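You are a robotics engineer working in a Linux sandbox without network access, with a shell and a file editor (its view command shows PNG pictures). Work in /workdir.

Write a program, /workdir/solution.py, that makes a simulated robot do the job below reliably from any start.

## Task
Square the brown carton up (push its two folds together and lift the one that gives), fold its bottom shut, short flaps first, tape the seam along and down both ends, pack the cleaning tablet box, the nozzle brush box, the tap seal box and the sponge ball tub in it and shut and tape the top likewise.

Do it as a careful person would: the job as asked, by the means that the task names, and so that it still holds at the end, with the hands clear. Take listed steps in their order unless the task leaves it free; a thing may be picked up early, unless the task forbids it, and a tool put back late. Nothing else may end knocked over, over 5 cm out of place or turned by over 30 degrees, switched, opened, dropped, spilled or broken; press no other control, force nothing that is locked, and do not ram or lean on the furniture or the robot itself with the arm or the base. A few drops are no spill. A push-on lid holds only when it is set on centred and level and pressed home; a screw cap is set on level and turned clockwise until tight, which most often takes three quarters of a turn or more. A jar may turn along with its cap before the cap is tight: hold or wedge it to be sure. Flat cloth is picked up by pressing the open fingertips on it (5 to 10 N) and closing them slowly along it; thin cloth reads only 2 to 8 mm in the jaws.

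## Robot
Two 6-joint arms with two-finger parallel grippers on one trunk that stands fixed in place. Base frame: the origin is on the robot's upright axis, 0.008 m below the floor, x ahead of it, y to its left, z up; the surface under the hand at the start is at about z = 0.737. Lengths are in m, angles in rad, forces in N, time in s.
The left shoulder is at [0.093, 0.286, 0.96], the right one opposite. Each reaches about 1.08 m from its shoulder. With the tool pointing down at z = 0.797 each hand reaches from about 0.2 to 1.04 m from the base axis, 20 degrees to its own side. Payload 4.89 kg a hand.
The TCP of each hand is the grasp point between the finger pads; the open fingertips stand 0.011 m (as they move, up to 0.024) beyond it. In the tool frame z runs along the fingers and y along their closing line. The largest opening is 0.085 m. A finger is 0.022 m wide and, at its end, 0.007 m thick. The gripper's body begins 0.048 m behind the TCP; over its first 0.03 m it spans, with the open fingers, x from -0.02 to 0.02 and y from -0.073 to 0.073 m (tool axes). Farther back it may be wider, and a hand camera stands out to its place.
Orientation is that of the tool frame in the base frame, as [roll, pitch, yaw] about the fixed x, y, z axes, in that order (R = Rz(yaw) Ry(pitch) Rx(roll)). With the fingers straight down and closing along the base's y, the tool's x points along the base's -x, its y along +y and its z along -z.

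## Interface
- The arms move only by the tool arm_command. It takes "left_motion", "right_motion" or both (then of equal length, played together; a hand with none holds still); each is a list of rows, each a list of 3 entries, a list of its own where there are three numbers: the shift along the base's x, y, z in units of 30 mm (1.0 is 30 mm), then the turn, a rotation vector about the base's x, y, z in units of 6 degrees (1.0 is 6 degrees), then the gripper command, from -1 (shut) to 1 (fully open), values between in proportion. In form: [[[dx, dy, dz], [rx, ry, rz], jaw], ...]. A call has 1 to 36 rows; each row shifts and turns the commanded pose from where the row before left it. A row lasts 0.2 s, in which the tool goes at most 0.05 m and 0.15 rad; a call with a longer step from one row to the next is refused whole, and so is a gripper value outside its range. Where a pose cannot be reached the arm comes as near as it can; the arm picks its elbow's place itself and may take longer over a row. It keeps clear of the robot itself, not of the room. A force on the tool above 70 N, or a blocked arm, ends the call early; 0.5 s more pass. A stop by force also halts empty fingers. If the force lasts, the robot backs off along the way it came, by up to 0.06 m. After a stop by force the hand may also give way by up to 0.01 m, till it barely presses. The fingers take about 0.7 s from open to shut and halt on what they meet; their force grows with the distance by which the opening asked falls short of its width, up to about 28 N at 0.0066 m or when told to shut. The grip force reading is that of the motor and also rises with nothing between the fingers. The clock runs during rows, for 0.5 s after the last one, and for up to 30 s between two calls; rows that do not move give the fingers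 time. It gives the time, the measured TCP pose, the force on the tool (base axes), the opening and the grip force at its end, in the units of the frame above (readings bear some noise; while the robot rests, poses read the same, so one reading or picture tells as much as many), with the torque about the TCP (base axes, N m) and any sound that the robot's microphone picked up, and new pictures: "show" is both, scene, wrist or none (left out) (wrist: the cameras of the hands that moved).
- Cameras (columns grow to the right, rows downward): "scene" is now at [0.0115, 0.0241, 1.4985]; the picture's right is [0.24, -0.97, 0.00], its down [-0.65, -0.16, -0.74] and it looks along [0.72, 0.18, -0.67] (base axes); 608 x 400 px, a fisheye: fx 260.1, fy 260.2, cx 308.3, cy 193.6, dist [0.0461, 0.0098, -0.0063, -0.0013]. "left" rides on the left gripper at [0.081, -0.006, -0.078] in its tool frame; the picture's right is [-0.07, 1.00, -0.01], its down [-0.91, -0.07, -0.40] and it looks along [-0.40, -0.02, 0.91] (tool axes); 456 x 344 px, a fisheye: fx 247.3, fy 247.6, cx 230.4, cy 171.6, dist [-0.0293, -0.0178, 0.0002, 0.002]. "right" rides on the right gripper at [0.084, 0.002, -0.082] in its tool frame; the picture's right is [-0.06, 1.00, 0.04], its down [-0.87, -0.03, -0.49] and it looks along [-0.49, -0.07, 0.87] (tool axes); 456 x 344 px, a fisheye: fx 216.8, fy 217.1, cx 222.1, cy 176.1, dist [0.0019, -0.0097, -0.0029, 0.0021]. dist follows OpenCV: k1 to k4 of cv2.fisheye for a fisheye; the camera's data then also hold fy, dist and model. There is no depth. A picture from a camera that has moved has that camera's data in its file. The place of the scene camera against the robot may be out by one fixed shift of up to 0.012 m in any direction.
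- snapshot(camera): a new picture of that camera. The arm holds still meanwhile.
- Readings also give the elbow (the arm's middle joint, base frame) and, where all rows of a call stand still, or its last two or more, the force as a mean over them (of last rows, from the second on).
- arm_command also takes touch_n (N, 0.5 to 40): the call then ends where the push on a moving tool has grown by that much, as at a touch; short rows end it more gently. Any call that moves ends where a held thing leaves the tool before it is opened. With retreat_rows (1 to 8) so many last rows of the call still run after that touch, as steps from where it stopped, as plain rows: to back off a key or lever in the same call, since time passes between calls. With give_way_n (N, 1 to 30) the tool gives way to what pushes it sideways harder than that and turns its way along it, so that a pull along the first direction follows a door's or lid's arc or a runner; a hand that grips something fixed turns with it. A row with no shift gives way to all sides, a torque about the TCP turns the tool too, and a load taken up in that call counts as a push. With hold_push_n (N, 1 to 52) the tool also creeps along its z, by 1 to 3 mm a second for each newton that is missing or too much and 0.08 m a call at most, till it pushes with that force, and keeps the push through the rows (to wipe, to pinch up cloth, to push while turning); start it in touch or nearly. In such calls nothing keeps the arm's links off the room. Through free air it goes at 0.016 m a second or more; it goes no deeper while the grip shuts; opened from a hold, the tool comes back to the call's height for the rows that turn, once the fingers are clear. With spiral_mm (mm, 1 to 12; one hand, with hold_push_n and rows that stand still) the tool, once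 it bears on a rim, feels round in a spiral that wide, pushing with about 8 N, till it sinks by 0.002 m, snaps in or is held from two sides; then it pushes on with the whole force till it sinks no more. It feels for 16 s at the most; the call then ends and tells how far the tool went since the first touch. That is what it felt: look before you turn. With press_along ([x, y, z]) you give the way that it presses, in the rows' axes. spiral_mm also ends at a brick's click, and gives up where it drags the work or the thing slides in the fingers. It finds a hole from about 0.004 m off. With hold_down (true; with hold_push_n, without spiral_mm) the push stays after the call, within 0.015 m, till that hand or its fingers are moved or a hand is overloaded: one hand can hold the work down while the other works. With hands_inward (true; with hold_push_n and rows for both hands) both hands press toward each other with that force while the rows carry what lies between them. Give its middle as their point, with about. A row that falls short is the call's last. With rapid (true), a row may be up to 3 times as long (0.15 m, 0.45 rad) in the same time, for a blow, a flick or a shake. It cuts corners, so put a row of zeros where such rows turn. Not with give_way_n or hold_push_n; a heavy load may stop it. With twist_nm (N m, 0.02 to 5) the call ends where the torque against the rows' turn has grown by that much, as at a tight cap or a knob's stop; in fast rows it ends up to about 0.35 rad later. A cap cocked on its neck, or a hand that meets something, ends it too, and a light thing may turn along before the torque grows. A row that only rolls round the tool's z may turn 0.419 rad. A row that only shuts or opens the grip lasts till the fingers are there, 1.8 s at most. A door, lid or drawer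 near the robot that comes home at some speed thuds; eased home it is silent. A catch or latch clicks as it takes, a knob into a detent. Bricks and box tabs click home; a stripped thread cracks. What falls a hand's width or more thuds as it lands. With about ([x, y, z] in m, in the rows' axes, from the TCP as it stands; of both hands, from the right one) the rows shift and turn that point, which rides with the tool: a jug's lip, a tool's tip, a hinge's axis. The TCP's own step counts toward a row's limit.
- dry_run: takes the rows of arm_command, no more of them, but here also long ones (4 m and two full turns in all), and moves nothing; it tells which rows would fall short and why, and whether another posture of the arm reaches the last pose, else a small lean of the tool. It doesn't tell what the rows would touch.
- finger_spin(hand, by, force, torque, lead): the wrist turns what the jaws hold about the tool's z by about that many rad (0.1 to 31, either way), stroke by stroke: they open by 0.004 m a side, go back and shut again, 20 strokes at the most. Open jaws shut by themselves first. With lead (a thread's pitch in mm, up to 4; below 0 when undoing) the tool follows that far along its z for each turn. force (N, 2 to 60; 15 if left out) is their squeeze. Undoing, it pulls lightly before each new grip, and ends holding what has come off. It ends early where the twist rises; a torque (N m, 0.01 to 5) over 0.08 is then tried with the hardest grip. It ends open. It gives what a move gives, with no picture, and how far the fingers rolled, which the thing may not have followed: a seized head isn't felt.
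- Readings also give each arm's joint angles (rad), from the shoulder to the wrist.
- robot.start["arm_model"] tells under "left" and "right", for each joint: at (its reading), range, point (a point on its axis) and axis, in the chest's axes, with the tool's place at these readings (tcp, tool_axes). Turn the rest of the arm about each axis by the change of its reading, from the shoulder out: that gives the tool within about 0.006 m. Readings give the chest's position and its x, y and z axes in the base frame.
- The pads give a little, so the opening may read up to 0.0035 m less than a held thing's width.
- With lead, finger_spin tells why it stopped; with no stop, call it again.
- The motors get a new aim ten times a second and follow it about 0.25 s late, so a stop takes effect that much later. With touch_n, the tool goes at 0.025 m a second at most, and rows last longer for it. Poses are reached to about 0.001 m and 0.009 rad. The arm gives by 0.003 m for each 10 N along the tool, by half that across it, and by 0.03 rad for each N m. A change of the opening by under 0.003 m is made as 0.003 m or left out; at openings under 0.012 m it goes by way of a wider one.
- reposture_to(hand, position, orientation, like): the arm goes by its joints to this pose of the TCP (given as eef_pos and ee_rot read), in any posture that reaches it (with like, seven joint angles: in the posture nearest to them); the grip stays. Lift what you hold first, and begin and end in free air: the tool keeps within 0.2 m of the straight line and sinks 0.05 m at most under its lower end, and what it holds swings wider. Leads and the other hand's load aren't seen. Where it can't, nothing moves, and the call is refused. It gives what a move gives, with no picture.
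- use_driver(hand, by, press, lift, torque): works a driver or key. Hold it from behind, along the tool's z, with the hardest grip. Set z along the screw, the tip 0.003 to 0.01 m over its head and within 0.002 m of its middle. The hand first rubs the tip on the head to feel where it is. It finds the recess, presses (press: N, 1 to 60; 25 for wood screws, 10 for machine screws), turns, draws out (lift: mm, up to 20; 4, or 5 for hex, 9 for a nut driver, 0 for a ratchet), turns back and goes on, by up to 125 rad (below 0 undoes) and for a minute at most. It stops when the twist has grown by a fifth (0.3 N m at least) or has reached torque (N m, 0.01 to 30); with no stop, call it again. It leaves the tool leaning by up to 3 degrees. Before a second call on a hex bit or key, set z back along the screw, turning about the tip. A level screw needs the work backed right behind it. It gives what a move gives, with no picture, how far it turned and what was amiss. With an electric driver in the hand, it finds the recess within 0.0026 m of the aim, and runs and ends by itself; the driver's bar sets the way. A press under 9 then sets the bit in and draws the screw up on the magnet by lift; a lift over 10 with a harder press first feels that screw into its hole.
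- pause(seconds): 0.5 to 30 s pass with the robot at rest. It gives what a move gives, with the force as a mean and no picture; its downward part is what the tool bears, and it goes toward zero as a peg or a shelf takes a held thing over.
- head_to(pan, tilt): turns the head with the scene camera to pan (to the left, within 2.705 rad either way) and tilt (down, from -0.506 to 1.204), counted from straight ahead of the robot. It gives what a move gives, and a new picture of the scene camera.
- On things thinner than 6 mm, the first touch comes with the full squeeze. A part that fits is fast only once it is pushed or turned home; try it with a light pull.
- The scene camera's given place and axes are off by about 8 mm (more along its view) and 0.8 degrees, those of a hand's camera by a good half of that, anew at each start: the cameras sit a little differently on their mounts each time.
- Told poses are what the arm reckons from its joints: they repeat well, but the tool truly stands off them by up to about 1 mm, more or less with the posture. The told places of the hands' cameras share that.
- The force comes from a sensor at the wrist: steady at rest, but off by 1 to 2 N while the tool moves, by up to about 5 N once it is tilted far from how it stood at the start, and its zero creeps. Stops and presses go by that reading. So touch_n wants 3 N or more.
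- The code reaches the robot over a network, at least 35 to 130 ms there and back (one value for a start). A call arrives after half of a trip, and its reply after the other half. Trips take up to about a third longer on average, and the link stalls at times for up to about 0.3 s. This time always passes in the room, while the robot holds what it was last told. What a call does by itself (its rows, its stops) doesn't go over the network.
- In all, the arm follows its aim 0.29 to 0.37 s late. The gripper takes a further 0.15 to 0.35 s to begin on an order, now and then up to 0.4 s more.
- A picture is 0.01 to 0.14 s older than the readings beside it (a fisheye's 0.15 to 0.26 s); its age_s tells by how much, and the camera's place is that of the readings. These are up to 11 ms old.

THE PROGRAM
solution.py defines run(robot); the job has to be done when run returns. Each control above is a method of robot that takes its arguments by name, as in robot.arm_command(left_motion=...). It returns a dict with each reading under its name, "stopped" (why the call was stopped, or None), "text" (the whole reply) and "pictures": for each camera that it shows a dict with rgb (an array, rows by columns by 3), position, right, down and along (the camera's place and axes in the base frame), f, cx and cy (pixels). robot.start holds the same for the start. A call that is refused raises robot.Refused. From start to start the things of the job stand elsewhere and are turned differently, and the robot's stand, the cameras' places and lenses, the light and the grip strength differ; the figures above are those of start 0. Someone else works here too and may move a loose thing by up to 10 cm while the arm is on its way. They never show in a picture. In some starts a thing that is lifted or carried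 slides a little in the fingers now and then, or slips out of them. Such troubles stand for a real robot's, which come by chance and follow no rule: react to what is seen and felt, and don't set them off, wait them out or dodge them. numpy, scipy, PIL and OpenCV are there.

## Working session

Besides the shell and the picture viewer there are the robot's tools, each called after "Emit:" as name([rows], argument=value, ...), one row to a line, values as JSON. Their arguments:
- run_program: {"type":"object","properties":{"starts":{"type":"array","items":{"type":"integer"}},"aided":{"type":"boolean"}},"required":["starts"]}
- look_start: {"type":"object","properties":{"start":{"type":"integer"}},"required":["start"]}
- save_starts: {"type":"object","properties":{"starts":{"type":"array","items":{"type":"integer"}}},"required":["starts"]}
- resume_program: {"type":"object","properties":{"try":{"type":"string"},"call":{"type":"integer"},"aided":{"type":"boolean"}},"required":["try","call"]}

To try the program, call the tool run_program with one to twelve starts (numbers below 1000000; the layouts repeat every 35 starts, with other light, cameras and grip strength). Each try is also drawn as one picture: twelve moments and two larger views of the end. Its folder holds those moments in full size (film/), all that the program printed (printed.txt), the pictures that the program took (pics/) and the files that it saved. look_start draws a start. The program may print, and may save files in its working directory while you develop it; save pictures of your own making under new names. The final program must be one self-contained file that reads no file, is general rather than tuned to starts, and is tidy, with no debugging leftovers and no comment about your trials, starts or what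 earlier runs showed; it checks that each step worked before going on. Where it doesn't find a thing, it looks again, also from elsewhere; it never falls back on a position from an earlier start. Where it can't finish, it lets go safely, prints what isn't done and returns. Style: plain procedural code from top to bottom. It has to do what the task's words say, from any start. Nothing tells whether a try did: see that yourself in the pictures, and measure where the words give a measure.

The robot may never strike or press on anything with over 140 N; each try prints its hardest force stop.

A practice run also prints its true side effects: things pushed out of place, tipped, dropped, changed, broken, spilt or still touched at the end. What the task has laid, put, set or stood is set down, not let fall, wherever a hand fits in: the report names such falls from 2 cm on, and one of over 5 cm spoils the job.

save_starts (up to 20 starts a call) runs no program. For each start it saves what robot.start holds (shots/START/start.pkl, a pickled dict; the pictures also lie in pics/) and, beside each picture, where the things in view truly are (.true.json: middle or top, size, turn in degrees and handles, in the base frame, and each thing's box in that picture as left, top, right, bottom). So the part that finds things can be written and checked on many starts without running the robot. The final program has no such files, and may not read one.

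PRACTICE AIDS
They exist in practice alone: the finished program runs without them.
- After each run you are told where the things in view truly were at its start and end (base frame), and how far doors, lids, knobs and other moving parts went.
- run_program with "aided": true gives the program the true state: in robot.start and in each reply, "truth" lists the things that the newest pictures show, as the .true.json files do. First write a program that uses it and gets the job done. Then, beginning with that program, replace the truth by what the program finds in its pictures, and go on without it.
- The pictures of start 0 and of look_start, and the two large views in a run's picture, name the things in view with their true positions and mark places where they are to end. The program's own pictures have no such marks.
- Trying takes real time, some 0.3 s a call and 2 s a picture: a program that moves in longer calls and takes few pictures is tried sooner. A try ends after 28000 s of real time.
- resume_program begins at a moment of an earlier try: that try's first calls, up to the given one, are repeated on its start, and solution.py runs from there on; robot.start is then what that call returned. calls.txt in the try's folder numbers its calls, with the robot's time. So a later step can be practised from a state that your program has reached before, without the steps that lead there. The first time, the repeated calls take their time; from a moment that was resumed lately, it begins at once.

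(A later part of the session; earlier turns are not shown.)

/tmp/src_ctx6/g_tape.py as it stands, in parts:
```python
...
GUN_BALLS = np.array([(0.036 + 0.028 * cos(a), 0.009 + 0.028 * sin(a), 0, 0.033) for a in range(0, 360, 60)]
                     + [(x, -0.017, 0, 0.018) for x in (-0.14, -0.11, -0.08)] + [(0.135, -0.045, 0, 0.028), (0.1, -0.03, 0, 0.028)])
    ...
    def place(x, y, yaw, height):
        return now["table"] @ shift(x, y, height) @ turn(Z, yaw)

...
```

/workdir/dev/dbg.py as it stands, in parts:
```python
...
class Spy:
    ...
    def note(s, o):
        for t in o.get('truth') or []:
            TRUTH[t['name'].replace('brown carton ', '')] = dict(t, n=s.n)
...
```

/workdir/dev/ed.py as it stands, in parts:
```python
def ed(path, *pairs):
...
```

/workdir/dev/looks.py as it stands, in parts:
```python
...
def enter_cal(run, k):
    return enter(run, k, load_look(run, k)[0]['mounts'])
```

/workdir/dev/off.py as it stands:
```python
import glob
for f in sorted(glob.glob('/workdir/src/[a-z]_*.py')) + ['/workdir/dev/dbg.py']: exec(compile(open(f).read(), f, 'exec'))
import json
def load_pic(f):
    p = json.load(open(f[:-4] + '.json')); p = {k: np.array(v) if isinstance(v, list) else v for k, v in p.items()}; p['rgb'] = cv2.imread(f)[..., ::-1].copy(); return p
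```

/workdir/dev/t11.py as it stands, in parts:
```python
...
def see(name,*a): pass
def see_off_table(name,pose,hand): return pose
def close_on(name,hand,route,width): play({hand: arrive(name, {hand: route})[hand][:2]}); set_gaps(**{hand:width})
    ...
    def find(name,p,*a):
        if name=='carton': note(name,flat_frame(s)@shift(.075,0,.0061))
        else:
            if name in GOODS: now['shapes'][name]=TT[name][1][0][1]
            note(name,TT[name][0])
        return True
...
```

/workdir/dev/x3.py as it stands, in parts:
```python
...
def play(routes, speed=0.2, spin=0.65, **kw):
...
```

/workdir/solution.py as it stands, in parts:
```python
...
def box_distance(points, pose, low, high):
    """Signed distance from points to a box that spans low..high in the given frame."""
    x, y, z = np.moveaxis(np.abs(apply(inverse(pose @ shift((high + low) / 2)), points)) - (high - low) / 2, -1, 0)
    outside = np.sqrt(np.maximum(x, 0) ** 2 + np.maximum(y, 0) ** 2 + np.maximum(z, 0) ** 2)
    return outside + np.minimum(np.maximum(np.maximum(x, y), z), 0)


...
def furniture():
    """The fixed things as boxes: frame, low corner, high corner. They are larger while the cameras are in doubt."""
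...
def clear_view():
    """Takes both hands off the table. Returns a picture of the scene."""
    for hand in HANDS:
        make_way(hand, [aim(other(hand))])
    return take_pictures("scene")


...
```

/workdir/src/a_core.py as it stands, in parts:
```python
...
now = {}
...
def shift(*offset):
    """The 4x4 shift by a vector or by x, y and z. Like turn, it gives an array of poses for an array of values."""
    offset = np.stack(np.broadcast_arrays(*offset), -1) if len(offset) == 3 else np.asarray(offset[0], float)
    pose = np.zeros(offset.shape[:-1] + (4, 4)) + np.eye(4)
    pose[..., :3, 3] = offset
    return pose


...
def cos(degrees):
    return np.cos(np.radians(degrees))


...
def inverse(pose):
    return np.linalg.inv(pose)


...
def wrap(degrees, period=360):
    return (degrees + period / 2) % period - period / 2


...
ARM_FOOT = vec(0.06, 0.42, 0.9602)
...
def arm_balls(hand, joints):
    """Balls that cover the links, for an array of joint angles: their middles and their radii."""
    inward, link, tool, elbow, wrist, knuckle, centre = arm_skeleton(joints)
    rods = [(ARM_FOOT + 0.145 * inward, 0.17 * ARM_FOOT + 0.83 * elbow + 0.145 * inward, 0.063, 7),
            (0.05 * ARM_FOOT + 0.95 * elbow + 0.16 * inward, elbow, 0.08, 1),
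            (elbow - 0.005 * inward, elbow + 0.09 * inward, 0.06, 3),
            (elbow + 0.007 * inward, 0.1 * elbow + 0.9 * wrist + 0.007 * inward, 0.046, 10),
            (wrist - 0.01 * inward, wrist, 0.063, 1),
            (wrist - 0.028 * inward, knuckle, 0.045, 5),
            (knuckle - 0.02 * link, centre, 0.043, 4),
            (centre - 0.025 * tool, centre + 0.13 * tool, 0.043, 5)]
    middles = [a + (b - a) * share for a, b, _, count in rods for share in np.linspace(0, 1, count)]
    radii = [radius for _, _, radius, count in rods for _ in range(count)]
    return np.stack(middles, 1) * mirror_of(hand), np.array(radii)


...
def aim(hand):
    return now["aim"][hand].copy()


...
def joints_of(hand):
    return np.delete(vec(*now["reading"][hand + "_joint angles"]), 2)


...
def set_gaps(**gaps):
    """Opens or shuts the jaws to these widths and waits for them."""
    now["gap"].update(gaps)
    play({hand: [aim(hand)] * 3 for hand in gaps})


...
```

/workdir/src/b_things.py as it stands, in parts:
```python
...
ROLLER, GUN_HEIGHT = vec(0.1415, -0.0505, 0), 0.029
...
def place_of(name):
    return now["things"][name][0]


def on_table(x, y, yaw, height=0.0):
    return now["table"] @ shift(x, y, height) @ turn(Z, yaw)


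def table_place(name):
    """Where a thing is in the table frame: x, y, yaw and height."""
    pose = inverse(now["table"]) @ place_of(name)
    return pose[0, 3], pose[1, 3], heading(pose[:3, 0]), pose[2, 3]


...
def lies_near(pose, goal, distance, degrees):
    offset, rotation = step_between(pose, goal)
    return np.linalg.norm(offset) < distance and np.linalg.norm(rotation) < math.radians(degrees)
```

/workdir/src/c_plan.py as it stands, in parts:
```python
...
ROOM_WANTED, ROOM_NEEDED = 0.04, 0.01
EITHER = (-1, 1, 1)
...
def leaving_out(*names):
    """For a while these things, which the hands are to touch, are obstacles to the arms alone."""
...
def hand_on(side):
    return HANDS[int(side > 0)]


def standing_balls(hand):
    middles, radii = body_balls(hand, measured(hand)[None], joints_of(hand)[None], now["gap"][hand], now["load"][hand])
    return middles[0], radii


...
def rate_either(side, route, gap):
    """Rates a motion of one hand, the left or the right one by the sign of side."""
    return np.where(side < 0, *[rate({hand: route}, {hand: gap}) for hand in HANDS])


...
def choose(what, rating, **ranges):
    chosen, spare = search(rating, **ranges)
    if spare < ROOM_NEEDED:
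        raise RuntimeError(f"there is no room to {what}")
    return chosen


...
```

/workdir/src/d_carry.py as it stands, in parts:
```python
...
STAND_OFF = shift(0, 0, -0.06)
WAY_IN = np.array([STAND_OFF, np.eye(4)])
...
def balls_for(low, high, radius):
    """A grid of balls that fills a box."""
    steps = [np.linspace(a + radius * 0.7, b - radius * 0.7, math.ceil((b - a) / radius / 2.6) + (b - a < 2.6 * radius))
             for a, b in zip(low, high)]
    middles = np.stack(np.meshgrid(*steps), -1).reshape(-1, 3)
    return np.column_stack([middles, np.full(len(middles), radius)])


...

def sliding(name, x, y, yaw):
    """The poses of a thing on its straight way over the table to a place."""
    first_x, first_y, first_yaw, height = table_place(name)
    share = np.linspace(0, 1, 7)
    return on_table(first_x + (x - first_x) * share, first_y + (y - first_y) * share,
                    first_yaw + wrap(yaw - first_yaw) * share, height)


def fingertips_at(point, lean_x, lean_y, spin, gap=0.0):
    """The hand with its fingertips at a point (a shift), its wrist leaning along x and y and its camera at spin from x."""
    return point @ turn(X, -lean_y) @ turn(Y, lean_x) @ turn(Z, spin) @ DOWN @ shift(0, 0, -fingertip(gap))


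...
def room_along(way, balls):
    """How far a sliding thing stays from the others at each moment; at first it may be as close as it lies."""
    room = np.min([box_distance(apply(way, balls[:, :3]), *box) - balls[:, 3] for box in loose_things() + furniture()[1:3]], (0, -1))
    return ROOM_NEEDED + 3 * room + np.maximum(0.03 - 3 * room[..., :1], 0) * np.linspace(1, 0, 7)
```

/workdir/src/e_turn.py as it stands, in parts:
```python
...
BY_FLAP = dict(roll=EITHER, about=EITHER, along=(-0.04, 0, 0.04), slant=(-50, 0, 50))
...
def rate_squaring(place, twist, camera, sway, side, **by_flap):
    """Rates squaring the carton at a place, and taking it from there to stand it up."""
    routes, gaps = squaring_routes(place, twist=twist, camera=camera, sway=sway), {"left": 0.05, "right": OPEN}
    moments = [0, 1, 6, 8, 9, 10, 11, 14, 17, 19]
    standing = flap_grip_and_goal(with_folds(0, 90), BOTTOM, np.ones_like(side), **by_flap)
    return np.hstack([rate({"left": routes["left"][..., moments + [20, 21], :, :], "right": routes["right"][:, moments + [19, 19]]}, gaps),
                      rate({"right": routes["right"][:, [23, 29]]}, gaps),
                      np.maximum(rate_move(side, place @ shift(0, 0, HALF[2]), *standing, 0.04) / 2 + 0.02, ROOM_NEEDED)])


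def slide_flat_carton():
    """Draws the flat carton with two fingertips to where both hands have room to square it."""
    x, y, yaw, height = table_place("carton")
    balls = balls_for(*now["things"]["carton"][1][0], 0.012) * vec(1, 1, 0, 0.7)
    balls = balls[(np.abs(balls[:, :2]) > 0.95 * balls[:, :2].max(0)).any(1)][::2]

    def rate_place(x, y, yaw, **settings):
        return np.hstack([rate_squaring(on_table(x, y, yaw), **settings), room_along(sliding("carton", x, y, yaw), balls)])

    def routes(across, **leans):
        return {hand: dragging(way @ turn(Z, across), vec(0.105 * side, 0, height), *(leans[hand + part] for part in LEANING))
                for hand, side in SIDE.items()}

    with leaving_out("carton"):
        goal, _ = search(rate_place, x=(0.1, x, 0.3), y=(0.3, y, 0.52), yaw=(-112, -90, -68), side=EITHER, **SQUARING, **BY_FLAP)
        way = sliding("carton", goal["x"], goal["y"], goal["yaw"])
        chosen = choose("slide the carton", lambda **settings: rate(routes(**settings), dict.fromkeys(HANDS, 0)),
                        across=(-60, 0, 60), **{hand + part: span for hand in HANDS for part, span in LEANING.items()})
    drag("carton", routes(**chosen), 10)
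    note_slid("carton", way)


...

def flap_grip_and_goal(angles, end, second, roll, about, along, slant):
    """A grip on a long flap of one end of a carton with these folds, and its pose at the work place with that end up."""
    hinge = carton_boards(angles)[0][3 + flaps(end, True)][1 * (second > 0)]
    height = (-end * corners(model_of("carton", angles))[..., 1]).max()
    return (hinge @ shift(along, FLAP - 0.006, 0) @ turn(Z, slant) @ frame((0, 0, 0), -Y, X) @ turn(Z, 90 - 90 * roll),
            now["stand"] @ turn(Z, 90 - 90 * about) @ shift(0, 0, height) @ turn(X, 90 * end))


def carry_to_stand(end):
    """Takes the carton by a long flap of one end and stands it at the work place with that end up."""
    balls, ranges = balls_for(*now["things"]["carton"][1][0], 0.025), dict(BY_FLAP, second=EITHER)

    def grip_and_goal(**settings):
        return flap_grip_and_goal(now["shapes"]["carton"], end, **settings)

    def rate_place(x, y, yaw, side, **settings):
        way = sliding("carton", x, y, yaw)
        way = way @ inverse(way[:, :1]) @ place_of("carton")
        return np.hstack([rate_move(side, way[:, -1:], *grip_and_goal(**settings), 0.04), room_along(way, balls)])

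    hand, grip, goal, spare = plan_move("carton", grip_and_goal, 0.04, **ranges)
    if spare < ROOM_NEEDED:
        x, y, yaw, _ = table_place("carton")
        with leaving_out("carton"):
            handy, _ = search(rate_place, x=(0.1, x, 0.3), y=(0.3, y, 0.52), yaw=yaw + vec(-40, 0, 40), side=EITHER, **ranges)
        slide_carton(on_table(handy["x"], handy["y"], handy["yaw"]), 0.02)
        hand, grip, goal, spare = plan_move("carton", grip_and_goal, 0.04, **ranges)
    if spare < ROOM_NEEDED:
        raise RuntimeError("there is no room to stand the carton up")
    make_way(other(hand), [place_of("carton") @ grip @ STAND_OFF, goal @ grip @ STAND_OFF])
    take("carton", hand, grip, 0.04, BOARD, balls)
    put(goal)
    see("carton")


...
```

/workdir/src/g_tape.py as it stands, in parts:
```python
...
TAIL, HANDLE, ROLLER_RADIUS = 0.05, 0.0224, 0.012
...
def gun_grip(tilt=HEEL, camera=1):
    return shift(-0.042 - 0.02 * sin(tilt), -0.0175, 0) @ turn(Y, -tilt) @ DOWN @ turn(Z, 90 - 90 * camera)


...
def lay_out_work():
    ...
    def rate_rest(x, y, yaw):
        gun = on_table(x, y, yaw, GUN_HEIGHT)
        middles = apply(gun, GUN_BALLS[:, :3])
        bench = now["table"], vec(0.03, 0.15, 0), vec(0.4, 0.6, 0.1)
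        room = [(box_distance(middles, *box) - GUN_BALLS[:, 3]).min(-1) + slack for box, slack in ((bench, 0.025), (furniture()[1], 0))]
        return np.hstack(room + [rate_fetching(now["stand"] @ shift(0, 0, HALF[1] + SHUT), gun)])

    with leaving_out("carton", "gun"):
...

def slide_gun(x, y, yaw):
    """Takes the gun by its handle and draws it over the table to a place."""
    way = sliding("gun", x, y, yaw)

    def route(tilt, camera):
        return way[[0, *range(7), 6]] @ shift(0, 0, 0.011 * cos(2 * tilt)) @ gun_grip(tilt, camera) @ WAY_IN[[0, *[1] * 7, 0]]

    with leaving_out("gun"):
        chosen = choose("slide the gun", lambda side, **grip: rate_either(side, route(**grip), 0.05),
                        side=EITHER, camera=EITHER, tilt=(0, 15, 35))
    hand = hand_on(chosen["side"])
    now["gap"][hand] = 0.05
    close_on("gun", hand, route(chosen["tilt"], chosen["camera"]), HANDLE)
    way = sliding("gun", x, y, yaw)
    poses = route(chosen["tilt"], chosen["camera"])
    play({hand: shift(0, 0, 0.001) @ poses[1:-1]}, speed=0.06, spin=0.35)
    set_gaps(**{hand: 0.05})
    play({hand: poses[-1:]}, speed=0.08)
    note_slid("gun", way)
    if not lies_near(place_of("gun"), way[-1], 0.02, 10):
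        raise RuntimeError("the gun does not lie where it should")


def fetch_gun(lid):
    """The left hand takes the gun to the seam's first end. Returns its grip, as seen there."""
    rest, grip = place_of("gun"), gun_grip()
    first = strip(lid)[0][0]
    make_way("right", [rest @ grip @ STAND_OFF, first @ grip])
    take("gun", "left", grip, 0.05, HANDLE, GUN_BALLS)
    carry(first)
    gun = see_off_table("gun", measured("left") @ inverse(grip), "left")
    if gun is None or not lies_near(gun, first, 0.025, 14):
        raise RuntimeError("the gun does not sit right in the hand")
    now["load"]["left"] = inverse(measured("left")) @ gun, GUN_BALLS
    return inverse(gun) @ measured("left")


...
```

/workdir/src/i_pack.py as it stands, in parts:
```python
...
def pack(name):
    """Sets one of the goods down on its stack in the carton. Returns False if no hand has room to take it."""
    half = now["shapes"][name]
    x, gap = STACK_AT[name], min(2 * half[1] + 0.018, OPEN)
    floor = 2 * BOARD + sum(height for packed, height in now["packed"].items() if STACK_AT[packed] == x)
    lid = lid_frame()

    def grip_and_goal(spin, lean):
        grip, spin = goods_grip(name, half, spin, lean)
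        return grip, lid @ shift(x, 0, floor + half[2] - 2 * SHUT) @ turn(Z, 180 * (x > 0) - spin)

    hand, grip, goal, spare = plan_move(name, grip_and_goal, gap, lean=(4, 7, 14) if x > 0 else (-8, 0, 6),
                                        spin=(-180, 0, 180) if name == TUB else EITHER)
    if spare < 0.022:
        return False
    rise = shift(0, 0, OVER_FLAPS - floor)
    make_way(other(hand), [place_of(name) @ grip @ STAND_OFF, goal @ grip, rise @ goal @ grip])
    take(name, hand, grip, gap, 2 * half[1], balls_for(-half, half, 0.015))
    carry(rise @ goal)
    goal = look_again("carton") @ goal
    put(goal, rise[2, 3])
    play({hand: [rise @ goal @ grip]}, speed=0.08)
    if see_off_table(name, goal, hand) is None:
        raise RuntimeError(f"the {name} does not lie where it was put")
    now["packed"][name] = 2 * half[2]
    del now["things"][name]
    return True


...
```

Emit:
resume_program(try="095_start92", call=526, aided=true)

```text
start 92: the program ran to its end; ended at 1487 s after 35 calls; force stops 0; side effects: parcel gun is still touched; picture: runs/097_start92/film.png
truly, at the start (base frame, m): brown carton middle [0.558, -0.098, 0.73], turned -117.0 degrees; cleaning tablet box middle [0.842, 0.036, 0.745], turned 64.0 degrees; brown carton inside top [0.518, -0.078, 0.807], turned -117.0 degrees; nozzle brush box middle [0.618, 0.095, 0.742], turned 154.0 degrees; tap seal box middle [0.765, 0.122, 0.742], turned 70.0 degrees; sponge ball tub middle [0.654, 0.258, 0.745], turned -111.0 degrees; brown carton back top flap middle [0.569, -0.272, 0.739], turned to 0.0 degrees (shut 90.0, open 0.0); brown carton front top flap middle [0.637, -0.138, 0.73], turned to 0.0 degrees (shut 90.0, open 0.0); brown carton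 back wall middle [0.49, -0.232, 0.739], turned to 178.0 degrees (shut 90.0, open 0.0); brown carton left top flap middle [0.65, -0.105, 0.737], turned to 0.0 degrees (shut 90.0, open 0.0); brown carton left wall middle [0.574, -0.067, 0.737], turned to 2.0 degrees (shut 90.0, open 0.0); carton leaflet middle [0.908, -0.309, 0.861], turned -123.0 degrees; red tape gun middle [0.479, -0.425, 0.757], turned -30.0 degrees; brown carton back bottom flap middle [0.411, -0.192, 0.739], turned to 0.0 degrees (shut 90.0, open 0.0); brown carton front bottom flap middle [0.479, -0.058, 0.73], turned to 0.0 degrees (shut 90.0, open 0.0); brown carton left bottom flap middle [0.498, -0.028, 0.737], turned to 0.0 degrees (shut 90.0, open 0.0)
truly, at the end (base frame, m): brown carton middle [0.602, -0.19, 0.781], turned -176.0 degrees; red tape gun middle [0.434, -0.444, 0.769], turned -81.0 degrees; brown carton right wall middle [0.484, -0.121, 0.781], turned to 89.2 degrees (shut 90.0, open 0.0); brown carton right top flap middle [0.522, -0.118, 0.827], turned to 90.0 degrees (shut 90.0, open 0.0); brown carton front bottom flap middle [0.6, -0.152, 0.73], turned to 90.0 degrees (shut 90.0, open 0.0); brown carton front top flap middle [0.6, -0.152, 0.831], turned to 90.3 degrees (shut 90.0, open 0.0); brown carton back top flap middle [0.592, -0.075, 0.831], turned to 90.3 degrees (shut 90.0, open 0.0); brown carton back wall middle [0.589, -0.037, 0.781], turned to 90.8 degrees (shut 90.0, open 0.0)
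truly, parts that move: brown carton back top flap turns from 90 (shut) to 0 (open) degrees: 0 at the start, -40 to 90.3 on the way, 90.3 at the end; brown carton front top flap turns from 90 (shut) to 0 (open) degrees: 0 at the start, -40.5 to 90.3 on the way, 90.3 at the end; brown carton back wall turns from 90 (shut) to 0 (open) degrees: 178 at the start, 45 to 178 on the way, 90.8 at the end; brown carton left top flap turns from 90 (shut) to 0 (open) degrees: 0 at the start, 0 to 105 on the way, 90 at the end; brown carton left wall turns from 90 (shut) to 0 (open) degrees: 2 at the start, 2 to 135 on the way, 89.2 at the end; brown carton back bottom flap turns from 90 (shut) to 0 (open) degrees: 0 at the start, -2 to 90.3 on the way, 90 at the end; brown carton front bottom flap turns from 90 (shut) to 0 (open) degrees: 0 at the start, 0 to 90.3 on the way, 90 at the end; brown carton left bottom flap turns from 90 (shut) to 0 (open) degrees: 0 at the start, 0 to 148.4 on the way, 89.7 at the end
S14@1 {'side': np.float64(-1.0), 'camera': np.float64(-1.0), 'tilt': np.float64(30.902478570166608)} [  0.061   0.046 -59.245   0.029] 0.24117200667460087 0.1105795287377405 1.1370398430674664
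None w22.1 sq20 [ 0.  -1.6 -2.1] [-50. -18.   3.] 90 True
None w22.1 sq20 [-1.5 -1.2 -1.2] [-51. -18.   3.] 90 True
None w22.1 sq20 [-0.4 -0.6 -2.7] [-51. -18.   3.] 90 True
None w22.1 sq20 [-0.9 -0.4 -2.6] [-51. -17.   4.] 90 True
None w26.5 sq20 [-10.5  11.    2.6] [-48. -18.   2.] 99 True
None w38.8 sq16 [-5.8  4.9 -0.3] [-35. -16.   3.] 118 True
None w43.9 sq20 [-24.2  21.3   9.6] [-35. -15.  -4.] 135 True
```

```bash
cd /workdir && export OMP_NUM_THREADS=1 OPENBLAS_NUM_THREADS=1 && rm -rf dev/bak && cp -r src dev/bak && cat dev/looks.py dev/v5.py dev/ed.py && python3 dev/v5.py 095_start119 37 carton
```

```text
exec(open('/workdir/dev/off.py').read())
def load_look(run, k):
    n, x = pickle.load(open('/workdir/runs/%s/look%03d.pkl' % (run, k), 'rb'))
    for p in x['pictures'].values():
        p['rgb'] = cv2.imdecode(p['rgb'], 1)
        for key in ('position', 'right', 'down', 'along'): p[key] = np.array(p[key], float)
    return n, x
def count(run): return len(glob.glob('/workdir/runs/%s/look*.pkl' % run))
def montage(ims, cols, w=None, out='/workdir/dev/v.png'):
    w = w or ims[0].shape[1]; h = int(w * ims[0].shape[0] / ims[0].shape[1])
    ims = [cv2.resize(i, (w, h), interpolation=cv2.INTER_AREA) for i in ims]; ims += [0 * ims[0]] * (-len(ims) % cols)
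    cv2.imwrite(out, np.vstack([np.hstack(ims[i:i + cols]) for i in range(0, len(ims), cols)])[..., ::-1])
def label(im, t): im = im.copy(); cv2.putText(im, t, (4, 24), 0, .8, (0, 255, 255), 2); return im
exec(open('/workdir/dev/aid.py').read().split('def see(name)')[0])
def enter(run, k, mounts=None):
    """Puts now into the state of that look; returns extra, pictures and the true (pose, shape) of the things."""
    n, x = load_look(run, k); now.clear(); now.update(n); upgrade(); now['mounts'] = mounts or dict.fromkeys(CAMERAS, np.eye(4))
    TRUTH.clear(); TRUTH.update(x['truth'])
    class R: n = max([t['n'] for t in TRUTH.values()] + [0])
    now['robot'] = R; T = {k: (P, b[0][1]) for k, (P, b) in true_things().items() if k != 'carton leaflet'}
    try: T['carton'] = true_carton()
    except Exception: pass
    return x, [prepared(c, p) for c, p in x['pictures'].items()], T
def upgrade():
    now.setdefault('doubt', 0)
    if 'shapes' not in now:
        now['shapes'] = {"carton": now['folds'], "gun": vec(), "leaflet": vec(), **{name: vec(*SIZES[name]) / 2 for name in GOODS}}; now['things'].pop('carton leaflet')
        now['shapes'].update({k: now['things'][k][1][0][1] for k in GOODS if k in now['things']})
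    now['folds'] = now['shapes']['carton']
def draw(p, model, scenery, zoom=2, crop=None):
    im = cv2.resize(p['rgb'], None, fx=zoom, fy=zoom, interpolation=cv2.INTER_CUBIC); m = into_camera(p) @ model
    o, s, a, side = outline(m, into_camera(p) @ scenery, .008); k = in_sight(p, (m[o] @ s)[:, :3, 0]); o, s, side = o[k], s[k], side[k]; px = (project(p, (m[o] @ s)[:, :3, 0])[0] + .5) * zoom - .5
    for q, t in zip(px, side): cv2.circle(im, tuple(np.rint(q * 16).astype(int)), 20, (0, 255, 0) if t else (0, 255, 255), -1, cv2.LINE_AA, 4)
    if crop and len(px):
        c = (px.min(0) + px.max(0)) / 2; r = int((px.max(0) - px.min(0)).max() * 1.15) + 10
        im = cv2.resize(cv2.getRectSubPix(im, (r, r), tuple(map(float, c))), (crop, crop), interpolation=cv2.INTER_AREA)
    elif crop: im = cv2.resize(im, (crop, crop))
    return im
def true_mounts(run):
    """Camera corrections from the true places of the carton."""
    import os; f = '/workdir/runs/%s/mounts.pkl' % run
    if not os.path.exists(f):
        P = []
        for k in range(2, min(count(run), 30) + 1):
            x, ps, T = enter(run, k)
            if 'carton' in T and not now['held']: P += [dict(p, m=T['carton'][0] @ model_of('carton', T['carton'][1])) for p in ps]
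        M = {}
        for c in CAMERAS:
            v, q = fit([p for p in P if p['camera'] == c], lambda v, p: inverse(p['told'] @ mount_of(v)) @ p['m'], vec(*[.006] * 3, *[.01] * 3) * (1 + (c == 'scene')), room_model(now['table']))
            M[c] = mount_of(v); print(run, c, (v[:3] * 1000).round(1), np.degrees(v[3:]).round(2), q.round(2))
        pickle.dump(M, open(f, 'wb'))
    return pickle.load(open(f, 'rb'))
sys.path.insert(0, '/workdir/dev'); from lay import truth
def enter_start(s):
    class R: start = pickle.load(open('/workdir/shots/%d/start.pkl' % s, 'rb'))
    begin(R); now['table'] = table_of(s)
    T = {k: (P, b[0][1]) for k, (P, b) in true_things(truth(s % 35)).items() if k != 'carton leaflet'}; T['carton'] = flat_frame(s) @ shift(.075, 0, .0061), vec(2, *[0] * 8)
    return [prepared(c, R.start['pictures'][c]) for c in CAMERAS], T
import os, warnings; warnings.simplefilter('ignore')
def runname(a): return os.path.basename(sorted(glob.glob('/workdir/runs/%s*' % a))[0])
def enter_cal(run, k):
    return enter(run, k, load_look(run, k)[0]['mounts'])
# overlays: what was noted after the look (top) and the truth (bottom)
exec(open('/workdir/dev/looks.py').read())
run = runname(sys.argv[1]); k = int(sys.argv[2]); name = sys.argv[3] if len(sys.argv) > 3 else 'carton'
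name = next(n for n in ('carton', 'gun', *GOODS) if n.startswith(name))
n1 = load_look(run, min(k + 1, count(run)))[0]; x, ps, T = enter_cal(run, k); rows = []
if name in n1['things']: rows.append((n1['things'][name][0], n1['shapes'][name]))
if name in T: rows.append((T[name][0], T[name][1] if name != 'gun' else vec()))
print(x['by'], [r[1].round(2) for r in rows])
montage([draw(p, P @ model_of(name, s), scenery_for(name), crop=400) for P, s in rows for p in ps], len(ps))
def ed(path, *pairs):
    s = open('/workdir/' + path).read()
    for a, b in zip(pairs[::2], pairs[1::2]):
        if isinstance(a, tuple):
            i = s.index(a[0]); j = s.index(a[1], i) if a[1] else len(s); s = s[:i] + b + s[j:]
        else:
            assert a in s, a
            s = s.replace(a, b)
    open('/workdir/' + path, 'w').write(s)
take_pictures see see [array([89.77, 90.1 , 89.94, 90.  , 91.11,  0.  ,  0.  ,  0.  ,  0.  ]), array([89.5, 90. , 90. , 90.3, 90.3,  0. ,  0. ,  0.4,  1.2])]
```

View /workdir/dev/v.png

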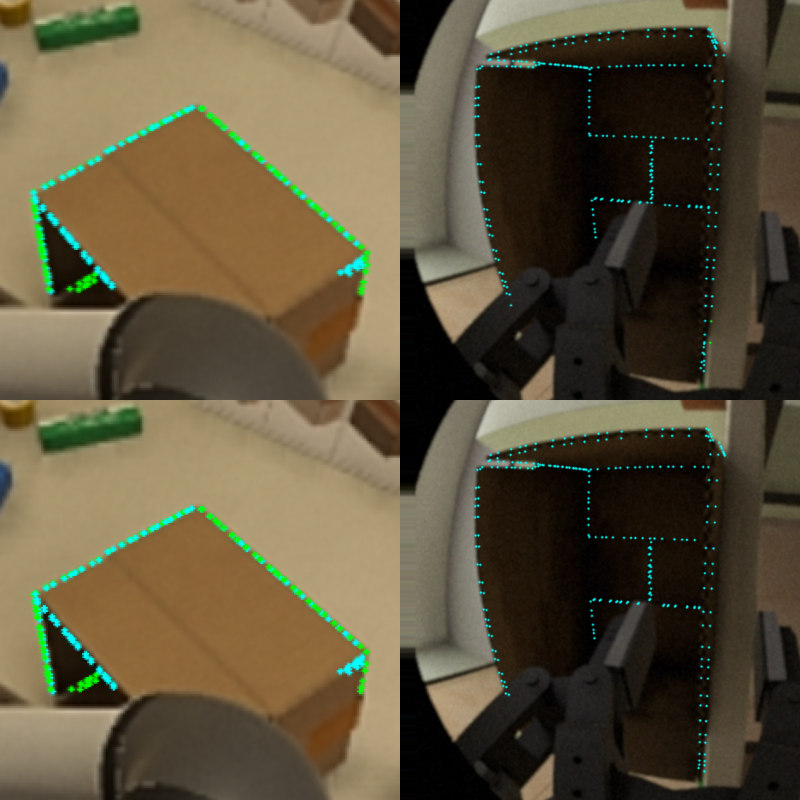

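```bash
cd /workdir && export OMP_NUM_THREADS=1 OPENBLAS_NUM_THREADS=1 && python3 - <<'E'
exec(open('dev/ed.py').read())
ed('src/e_turn.py',
'''    balls, ranges = balls_for(*now["things"]["carton"][1][0], 0.025), dict(BY_FLAP, second=EITHER)
''', '''    balls = balls_for(*now["things"]["carton"][1][0], 0.025)
''',
'flap_grip_and_goal(now["shapes"]["carton"], end, **settings)', 'flap_grip_and_goal(now["shapes"]["carton"], end, place_of("carton")[2, 2] > 0, **settings)',
'**ranges)', '**BY_FLAP)',
'def flap_grip_and_goal(angles, end, second,', 'def flap_grip_and_goal(angles, end, back,',
'A grip on a long flap of one end', 'A grip on the front or back flap of one end',
'[1 * (second > 0)]', '[int(back)]',
'BOTTOM, np.ones_like(side), **by_flap', 'BOTTOM, True, **by_flap',
'Takes the carton by a long flap of one end', 'Takes the lying carton by the upper long flap of one end')
ed('src/d_carry.py',
('def sliding(', 'def fingertips_at'), '''def sliding(name, x, y, yaw, lag=1):
    """The poses of a thing on its way over the table to a place. With a lag over 1, y and yaw change later than x."""
    first_x, first_y, first_yaw, height = table_place(name)
    share = np.linspace(0, 1, 7)
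    return on_table(first_x + (x - first_x) * share, first_y + (y - first_y) * share ** lag,
                    first_yaw + wrap(yaw - first_yaw) * share ** lag, height)


''')
ed('src/g_tape.py',
('def slide_gun(', 'def fetch_gun'), '''def slide_gun(*place):
    """Takes the gun by its handle and draws it over the table to a place."""
    def route(tilt, camera, lag):
        way = sliding("gun", *place, 2 ** lag)[..., [0, *range(7), 6], :, :]
        return way @ shift(0, 0, 0.011 * cos(2 * tilt)) @ gun_grip(tilt, camera) @ WAY_IN[[0, *[1] * 7, 0]]

    def rating(side, **settings):
        room = room_along(sliding("gun", *place, 2 ** settings["lag"]), GUN_BALLS)
        return np.hstack([rate_either(side, route(**settings), 0.05), np.maximum(room / 6 + 0.025, ROOM_NEEDED)])

    with leaving_out("gun"):
        chosen = choose("slide the gun", rating, side=EITHER, camera=EITHER, tilt=(0, 15, 35), lag=(-2, 0, 2))
    hand = hand_on(chosen.pop("side"))
    now["gap"][hand] = 0.05
    close_on("gun", hand, route(**chosen), HANDLE)
    poses = shift(0, 0, 0.001) @ route(**chosen)[1:-1]
    play({hand: poses}, speed=0.025, spin=0.2, touch_n=12)
    note("gun", aim(hand) @ inverse(poses[0]) @ place_of("gun"))
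    set_gaps(**{hand: 0.05})
    play({hand: [aim(hand) @ STAND_OFF]}, speed=0.08)
    see("gun")
    if not lies_near(place_of("gun"), on_table(*place, GUN_HEIGHT), 0.02, 10):
        raise RuntimeError("the gun does not lie where it should")


''')
E
cat dev/t11.py; cat dev/sw.sh; cat > /tmp/q.py <<'E'
exec(open('/workdir/dev/looks.py').read())
for k in (29, 62):
    x, ps, T = enter_cal('095_start92', k)
    a, b = standing_balls('left'), standing_balls('right')
    d = np.linalg.norm(a[0][:, None] - b[0], axis=-1) - a[1][:, None] - b[1]
    i, j = np.unravel_index(d.argmin(), d.shape); print(d.min(), i, j, joints_of('left'), joints_of('right'))
x, ps, T = enter_cal('095_start92', 28); print(joints_of('left'), joints_of('right'))
E
python3 /tmp/q.py; sed -n 196,204p runs/095_start92/calls.txt
```

```text
exec(open('/workdir/dev/fake.py').read())
import os
QUIET=float(os.environ.get('Q',.015)); STRICT=False
def see(name,*a): pass
def see_off_table(name,pose,hand): return pose
def close_on(name,hand,route,width): play({hand: arrive(name, {hand: route})[hand][:2]}); set_gaps(**{hand:width})
def still_held(): return True
def press(*a): return .002
def take_pictures(*c): return [dict(camera=k,told=np.eye(4),tones=0) for k in c]
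def sample(p,i,points): return np.zeros(points.shape)+np.outer([1,1,0,0],X),0
def bear_on(f,grip,*a): return grip
def calibrate(*a): pass
def fit_table(*a): pass
def feel_table(): pass
Fake.head_to=lambda s,**k: dict(s.o)
def job(robot,T,s):
    global find_table,find,find_leaflet
    TT=true_things(T); now['things']={}
    def find_table(): now['table']=table_of(s)
    def find_leaflet(p):
        L=T.get('carton leaflet'); note('leaflet',shift(*L['centre'][:2],now['table'][2,3])@turn(Z,L['yaw']+90)@shift(-.098,0,0) if L else on_table(.47,.42,0))
    def find(name,p,*a):
        if name=='carton': note(name,flat_frame(s)@shift(.075,0,.0061))
        else:
            if name in GOODS: now['shapes'][name]=TT[name][1][0][1]
            note(name,TT[name][0])
        return True
    for name,step in steps()[:int(os.environ.get('N',99))]: step()
sweep(job)
#!/bin/bash
cat "$@" | grep -v -e 'plan pack' -e 'plan plan' -e 'way .* 0.035' | sed -E 's/^( ?[0-9]+) .*\(([0-9]+s)\)/#\1/' | cut -c1-170 | awk '/^#/{printf "%s ", $0; next}{print ""; printf "%s", $0}'
0.07080983075571134 50 0 [ 0.871  0.183  1.972  2.848  1.127 -0.475] [-0.096 -0.377  1.714  1.333  1.574  1.182]
0.08138680113162913 51 0 [ 0.887  0.305  2.053  3.065  1.154 -0.442] [-0.047 -0.344  1.627  1.283  1.571  1.187]
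[0.963 0.787 1.868 3.328 1.175 2.676] [-0.096 -0.377  1.714  1.333  1.574  1.182]
196 540.3 s snapshot
197 540.5 s snapshot
198 544.0 s arm_command
199 546.0 s arm_command
200 547.3 s arm_command
201 557.2 s arm_command
202 558.3 s arm_command
203 559.5 s pause
204 559.6 s snapshot
```

```bash
cd /workdir && diff -r dev/bak src | grep -c '^[<>]'; grep -n "lag" src/*.py | head; grep -n "back" src/e_turn.py | head; ls runs/095_start92/film | head -30
```

```text
58
src/d_carry.py:118:def sliding(name, x, y, yaw, lag=1):
src/d_carry.py:119:    """The poses of a thing on its way over the table to a place. With a lag over 1, y and yaw change later than x."""
src/d_carry.py:122:    return on_table(first_x + (x - first_x) * share, first_y + (y - first_y) * share ** lag,
src/d_carry.py:123:                    first_yaw + wrap(yaw - first_yaw) * share ** lag, height)
src/g_tape.py:76:    def route(tilt, camera, lag):
src/g_tape.py:77:        way = sliding("gun", *place, 2 ** lag)[..., [0, *range(7), 6], :, :]
src/g_tape.py:81:        room = room_along(sliding("gun", *place, 2 ** settings["lag"]), GUN_BALLS)
src/g_tape.py:85:        chosen = choose("slide the gun", rating, side=EITHER, camera=EITHER, tilt=(0, 15, 35), lag=(-2, 0, 2))
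29:    """Both hands come down (2 poses), push and lift (5), open the carton (13) and bend it too far (4); the right comes back (6)."""
111:def flap_grip_and_goal(angles, end, back, roll, about, along, slant):
112:    """A grip on the front or back flap of one end of a carton with these folds, and its pose at the work place with that end up."""
113:    hinge = carton_boards(angles)[0][3 + flaps(end, True)][int(back)]
00_0s.png
01_92s.png
02_325s.png
03_540s.png
04_749s.png
05_918s.png
06_1149s.png
07_1245s.png
08_1387s.png
09_1471s.png
10_1557s.png
11_1613s.png
```

```bash
cd /workdir && export OMP_NUM_THREADS=1 OPENBLAS_NUM_THREADS=1 && python3 - <<'E'
exec(open('dev/ed.py').read())
ed('src/a_core.py',
'''(ARM_FOOT + 0.145 * inward, 0.17 * ARM_FOOT + 0.83 * elbow + 0.145 * inward, 0.063, 7),
            (0.05 * ARM_FOOT + 0.95 * elbow + 0.16 * inward, elbow, 0.08, 1),''',
'''(0.86 * ARM_FOOT + 0.14 * elbow + 0.145 * inward, 0.17 * ARM_FOOT + 0.83 * elbow + 0.145 * inward, 0.063, 6),
            (ARM_FOOT + 0.16 * inward, 0.05 * ARM_FOOT + 0.95 * elbow + 0.16 * inward, 0.08, 2),''')
E
cat dev/fake.py; (SEED=1 Q=.02 timeout 560 python3 dev/t11.py 22 8 3 13 17 > /tmp/a.log 2>&1 & SEED=1 Q=.02 timeout 560 python3 dev/t11.py 14 10 18 27 33 > /tmp/b.log 2>&1; wait); dev/sw.sh /tmp/a.log /tmp/b.log
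```

```text
exec(open('/workdir/dev/off.py').read())
import sys, io, contextlib, traceback; sys.path.insert(0,'/workdir/dev'); from lay import truth
from multiprocessing import Pool
class Fake:
    Refused = RuntimeError
    def __init__(s, n):
        s.start = pickle.load(open('/workdir/shots/%d/start.pkl' % n, 'rb')); s.o = {k: v for k, v in s.start.items() if k != 'pictures'}; s.o.update(text='', stopped=None); s.rows = 0
        s.P = {}
        for h in HANDS: s.P[h] = shift(s.o[h + '_eef_pos']); s.P[h][:3, :3] = Rotation.from_euler('xyz', s.o[h + '_ee_rot']).as_matrix()
    def put(s, h, like=None):
        q0 = np.delete(like if like is not None else s.o[h + '_joint angles'], 2)
        q = solve_joints(h, s.P[h][None])[0][0]
        if np.abs(q - q0).max() > .8: print('  JUMP', h, q - q0)
        s.o.update({h + '_eef_pos': s.P[h][:3, 3].tolist(), h + '_ee_rot': Rotation.from_matrix(s.P[h][:3, :3]).as_euler('xyz').tolist(), h + '_joint angles': np.insert(q, 2, 0).tolist()})
    def arm_command(s, **k):
        for h in HANDS:
            for d, r, j in k.get(h + '_motion', []):
                s.P[h] = stepped(s.P[h], vec(*d) * .03, np.radians(vec(*r) * 6)); s.put(h); s.o[h + '_gripper_width'] = (j + 1) / 2 * OPEN
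        s.rows += len(k.get('left_motion') or k.get('right_motion'))
        return dict(s.o)
    def reposture_to(s, hand, position, orientation, like):
        s.P[hand] = shift(position); s.P[hand][:3, :3] = Rotation.from_euler('xyz', orientation).as_matrix(); s.put(hand, like); return dict(s.o)
    def pause(s, **k): return dict(s.o)
def fake(s):
    global chance; import os; chance = np.random.default_rng(int(os.environ.get("SEED", 0)))
    robot = setup(Fake(s), s); T = truth(s); now['things'] = true_things(T); LOG.clear(); return robot, T
def _job(s):
    buf = io.StringIO(); t = time.time()
    with contextlib.redirect_stdout(buf):
        try: JOB(*fake(s), s)
        except RuntimeError as e: print('  FAIL', e, [f.name + ':%d' % f.lineno for f in traceback.extract_tb(e.__traceback__)][1:])
    return '%2d %s (%.0fs)\n' % (s, ' '.join('%d' % (1000 * min(m, .04)) for w, m in LOG), time.time() - t) + buf.getvalue()
def sweep(job):
    global JOB; JOB = job
    with Pool(2) as P:
        for r in P.imap(_job, [int(a) for a in sys.argv[1:]] or range(35)): print(r, end='', flush=True)
#22 # 8 # 3 
  [100] model: ['left reach -0.001'] travel 229#13 #17 
  [173] model: ['right reach -0.003'] travel 229#14 #10 #18 
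  [80] model: ['left body -0.015'] take 77
  [81] model: ['left body 0.004'] travel 229
  [97] model: ['left body -0.001'] travel 229
  [99] model: ['left body -0.015'] put 104
  [100] model: ['left body -0.015'] put 105
  [215] model: ['left body -0.015'] take 77
  [216] model: ['left body 0.007'] travel 229
  [232] model: ['left body -0.001'] travel 229
  [233] model: ['left body -0.015'] put 104
  [234] model: ['left body -0.015'] put 105#27 #33 
  [80] model: ['left body -0.028'] take 77
  [81] model: ['left body -0.018'] travel 229
  [100] model: ['left body -0.021'] travel 229
  [102] model: ['left body -0.028'] put 104
  [103] model: ['left body -0.028'] put 105
  [229] model: ['left body -0.028'] take 77
  [230] model: ['left body -0.013'] travel 229
  [250] model: ['left body -0.021'] travel 229
  [251] model: ['left body -0.028'] put 104
  [252] model: ['left body -0.028'] put 105
```

```bash
cd /workdir && export OMP_NUM_THREADS=1 OPENBLAS_NUM_THREADS=1 && python3 - <<'E'
exec(open('dev/ed.py').read())
ed('src/g_tape.py',
'''        room = [(box_distance(middles, *box) - GUN_BALLS[:, 3]).min(-1) + slack for box, slack in ((bench, 0.025), (furniture()[1], 0))]
''', '''        room = [(box_distance(middles, *box) - GUN_BALLS[:, 3]).min(-1) + slack
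                for box, slack in ((bench, 0.025), (furniture()[1], 0), (furniture()[3], 0.012))]
''')
ed('src/i_pack.py',
'''    if see_off_table(name, goal, hand) is None:
        raise RuntimeError(f"the {name} does not lie where it was put")
''', '''    if see_off_table(name, goal, hand) is None and find(name, clear_view()):
        raise RuntimeError(f"the {name} lies outside the carton")
''')
E
cat > dev/final.sh <<'E'
#!/bin/bash
cd /workdir; cat src/[a-z]_*.py | grep -v -e 'now\["spare"\] =' -e 'now\["support"\] =' > solution.py; python3 -m py_compile solution.py; wc -l solution.py
E
chmod +x dev/final.sh
(SEED=1 Q=.02 timeout 560 python3 dev/t11.py 18 33 1 19 > /tmp/a.log 2>&1); dev/sw.sh /tmp/a.log; dev/final.sh
```

```text
#18 #33 # 1 
  plan carry_to_stand  0.015@0/6 side=1 roll=1 about=1 along=-0.04 slant=-31 | 3r.room=0.015@0
  plan carry_to_stand  0.017@0/6 side=1 roll=1 about=1 along=-0.04 slant=-32 | 1l.room=0.018@0 3r.room=0.017@0 3r.shoulder=0.017@0#19 1928 solution.py
```

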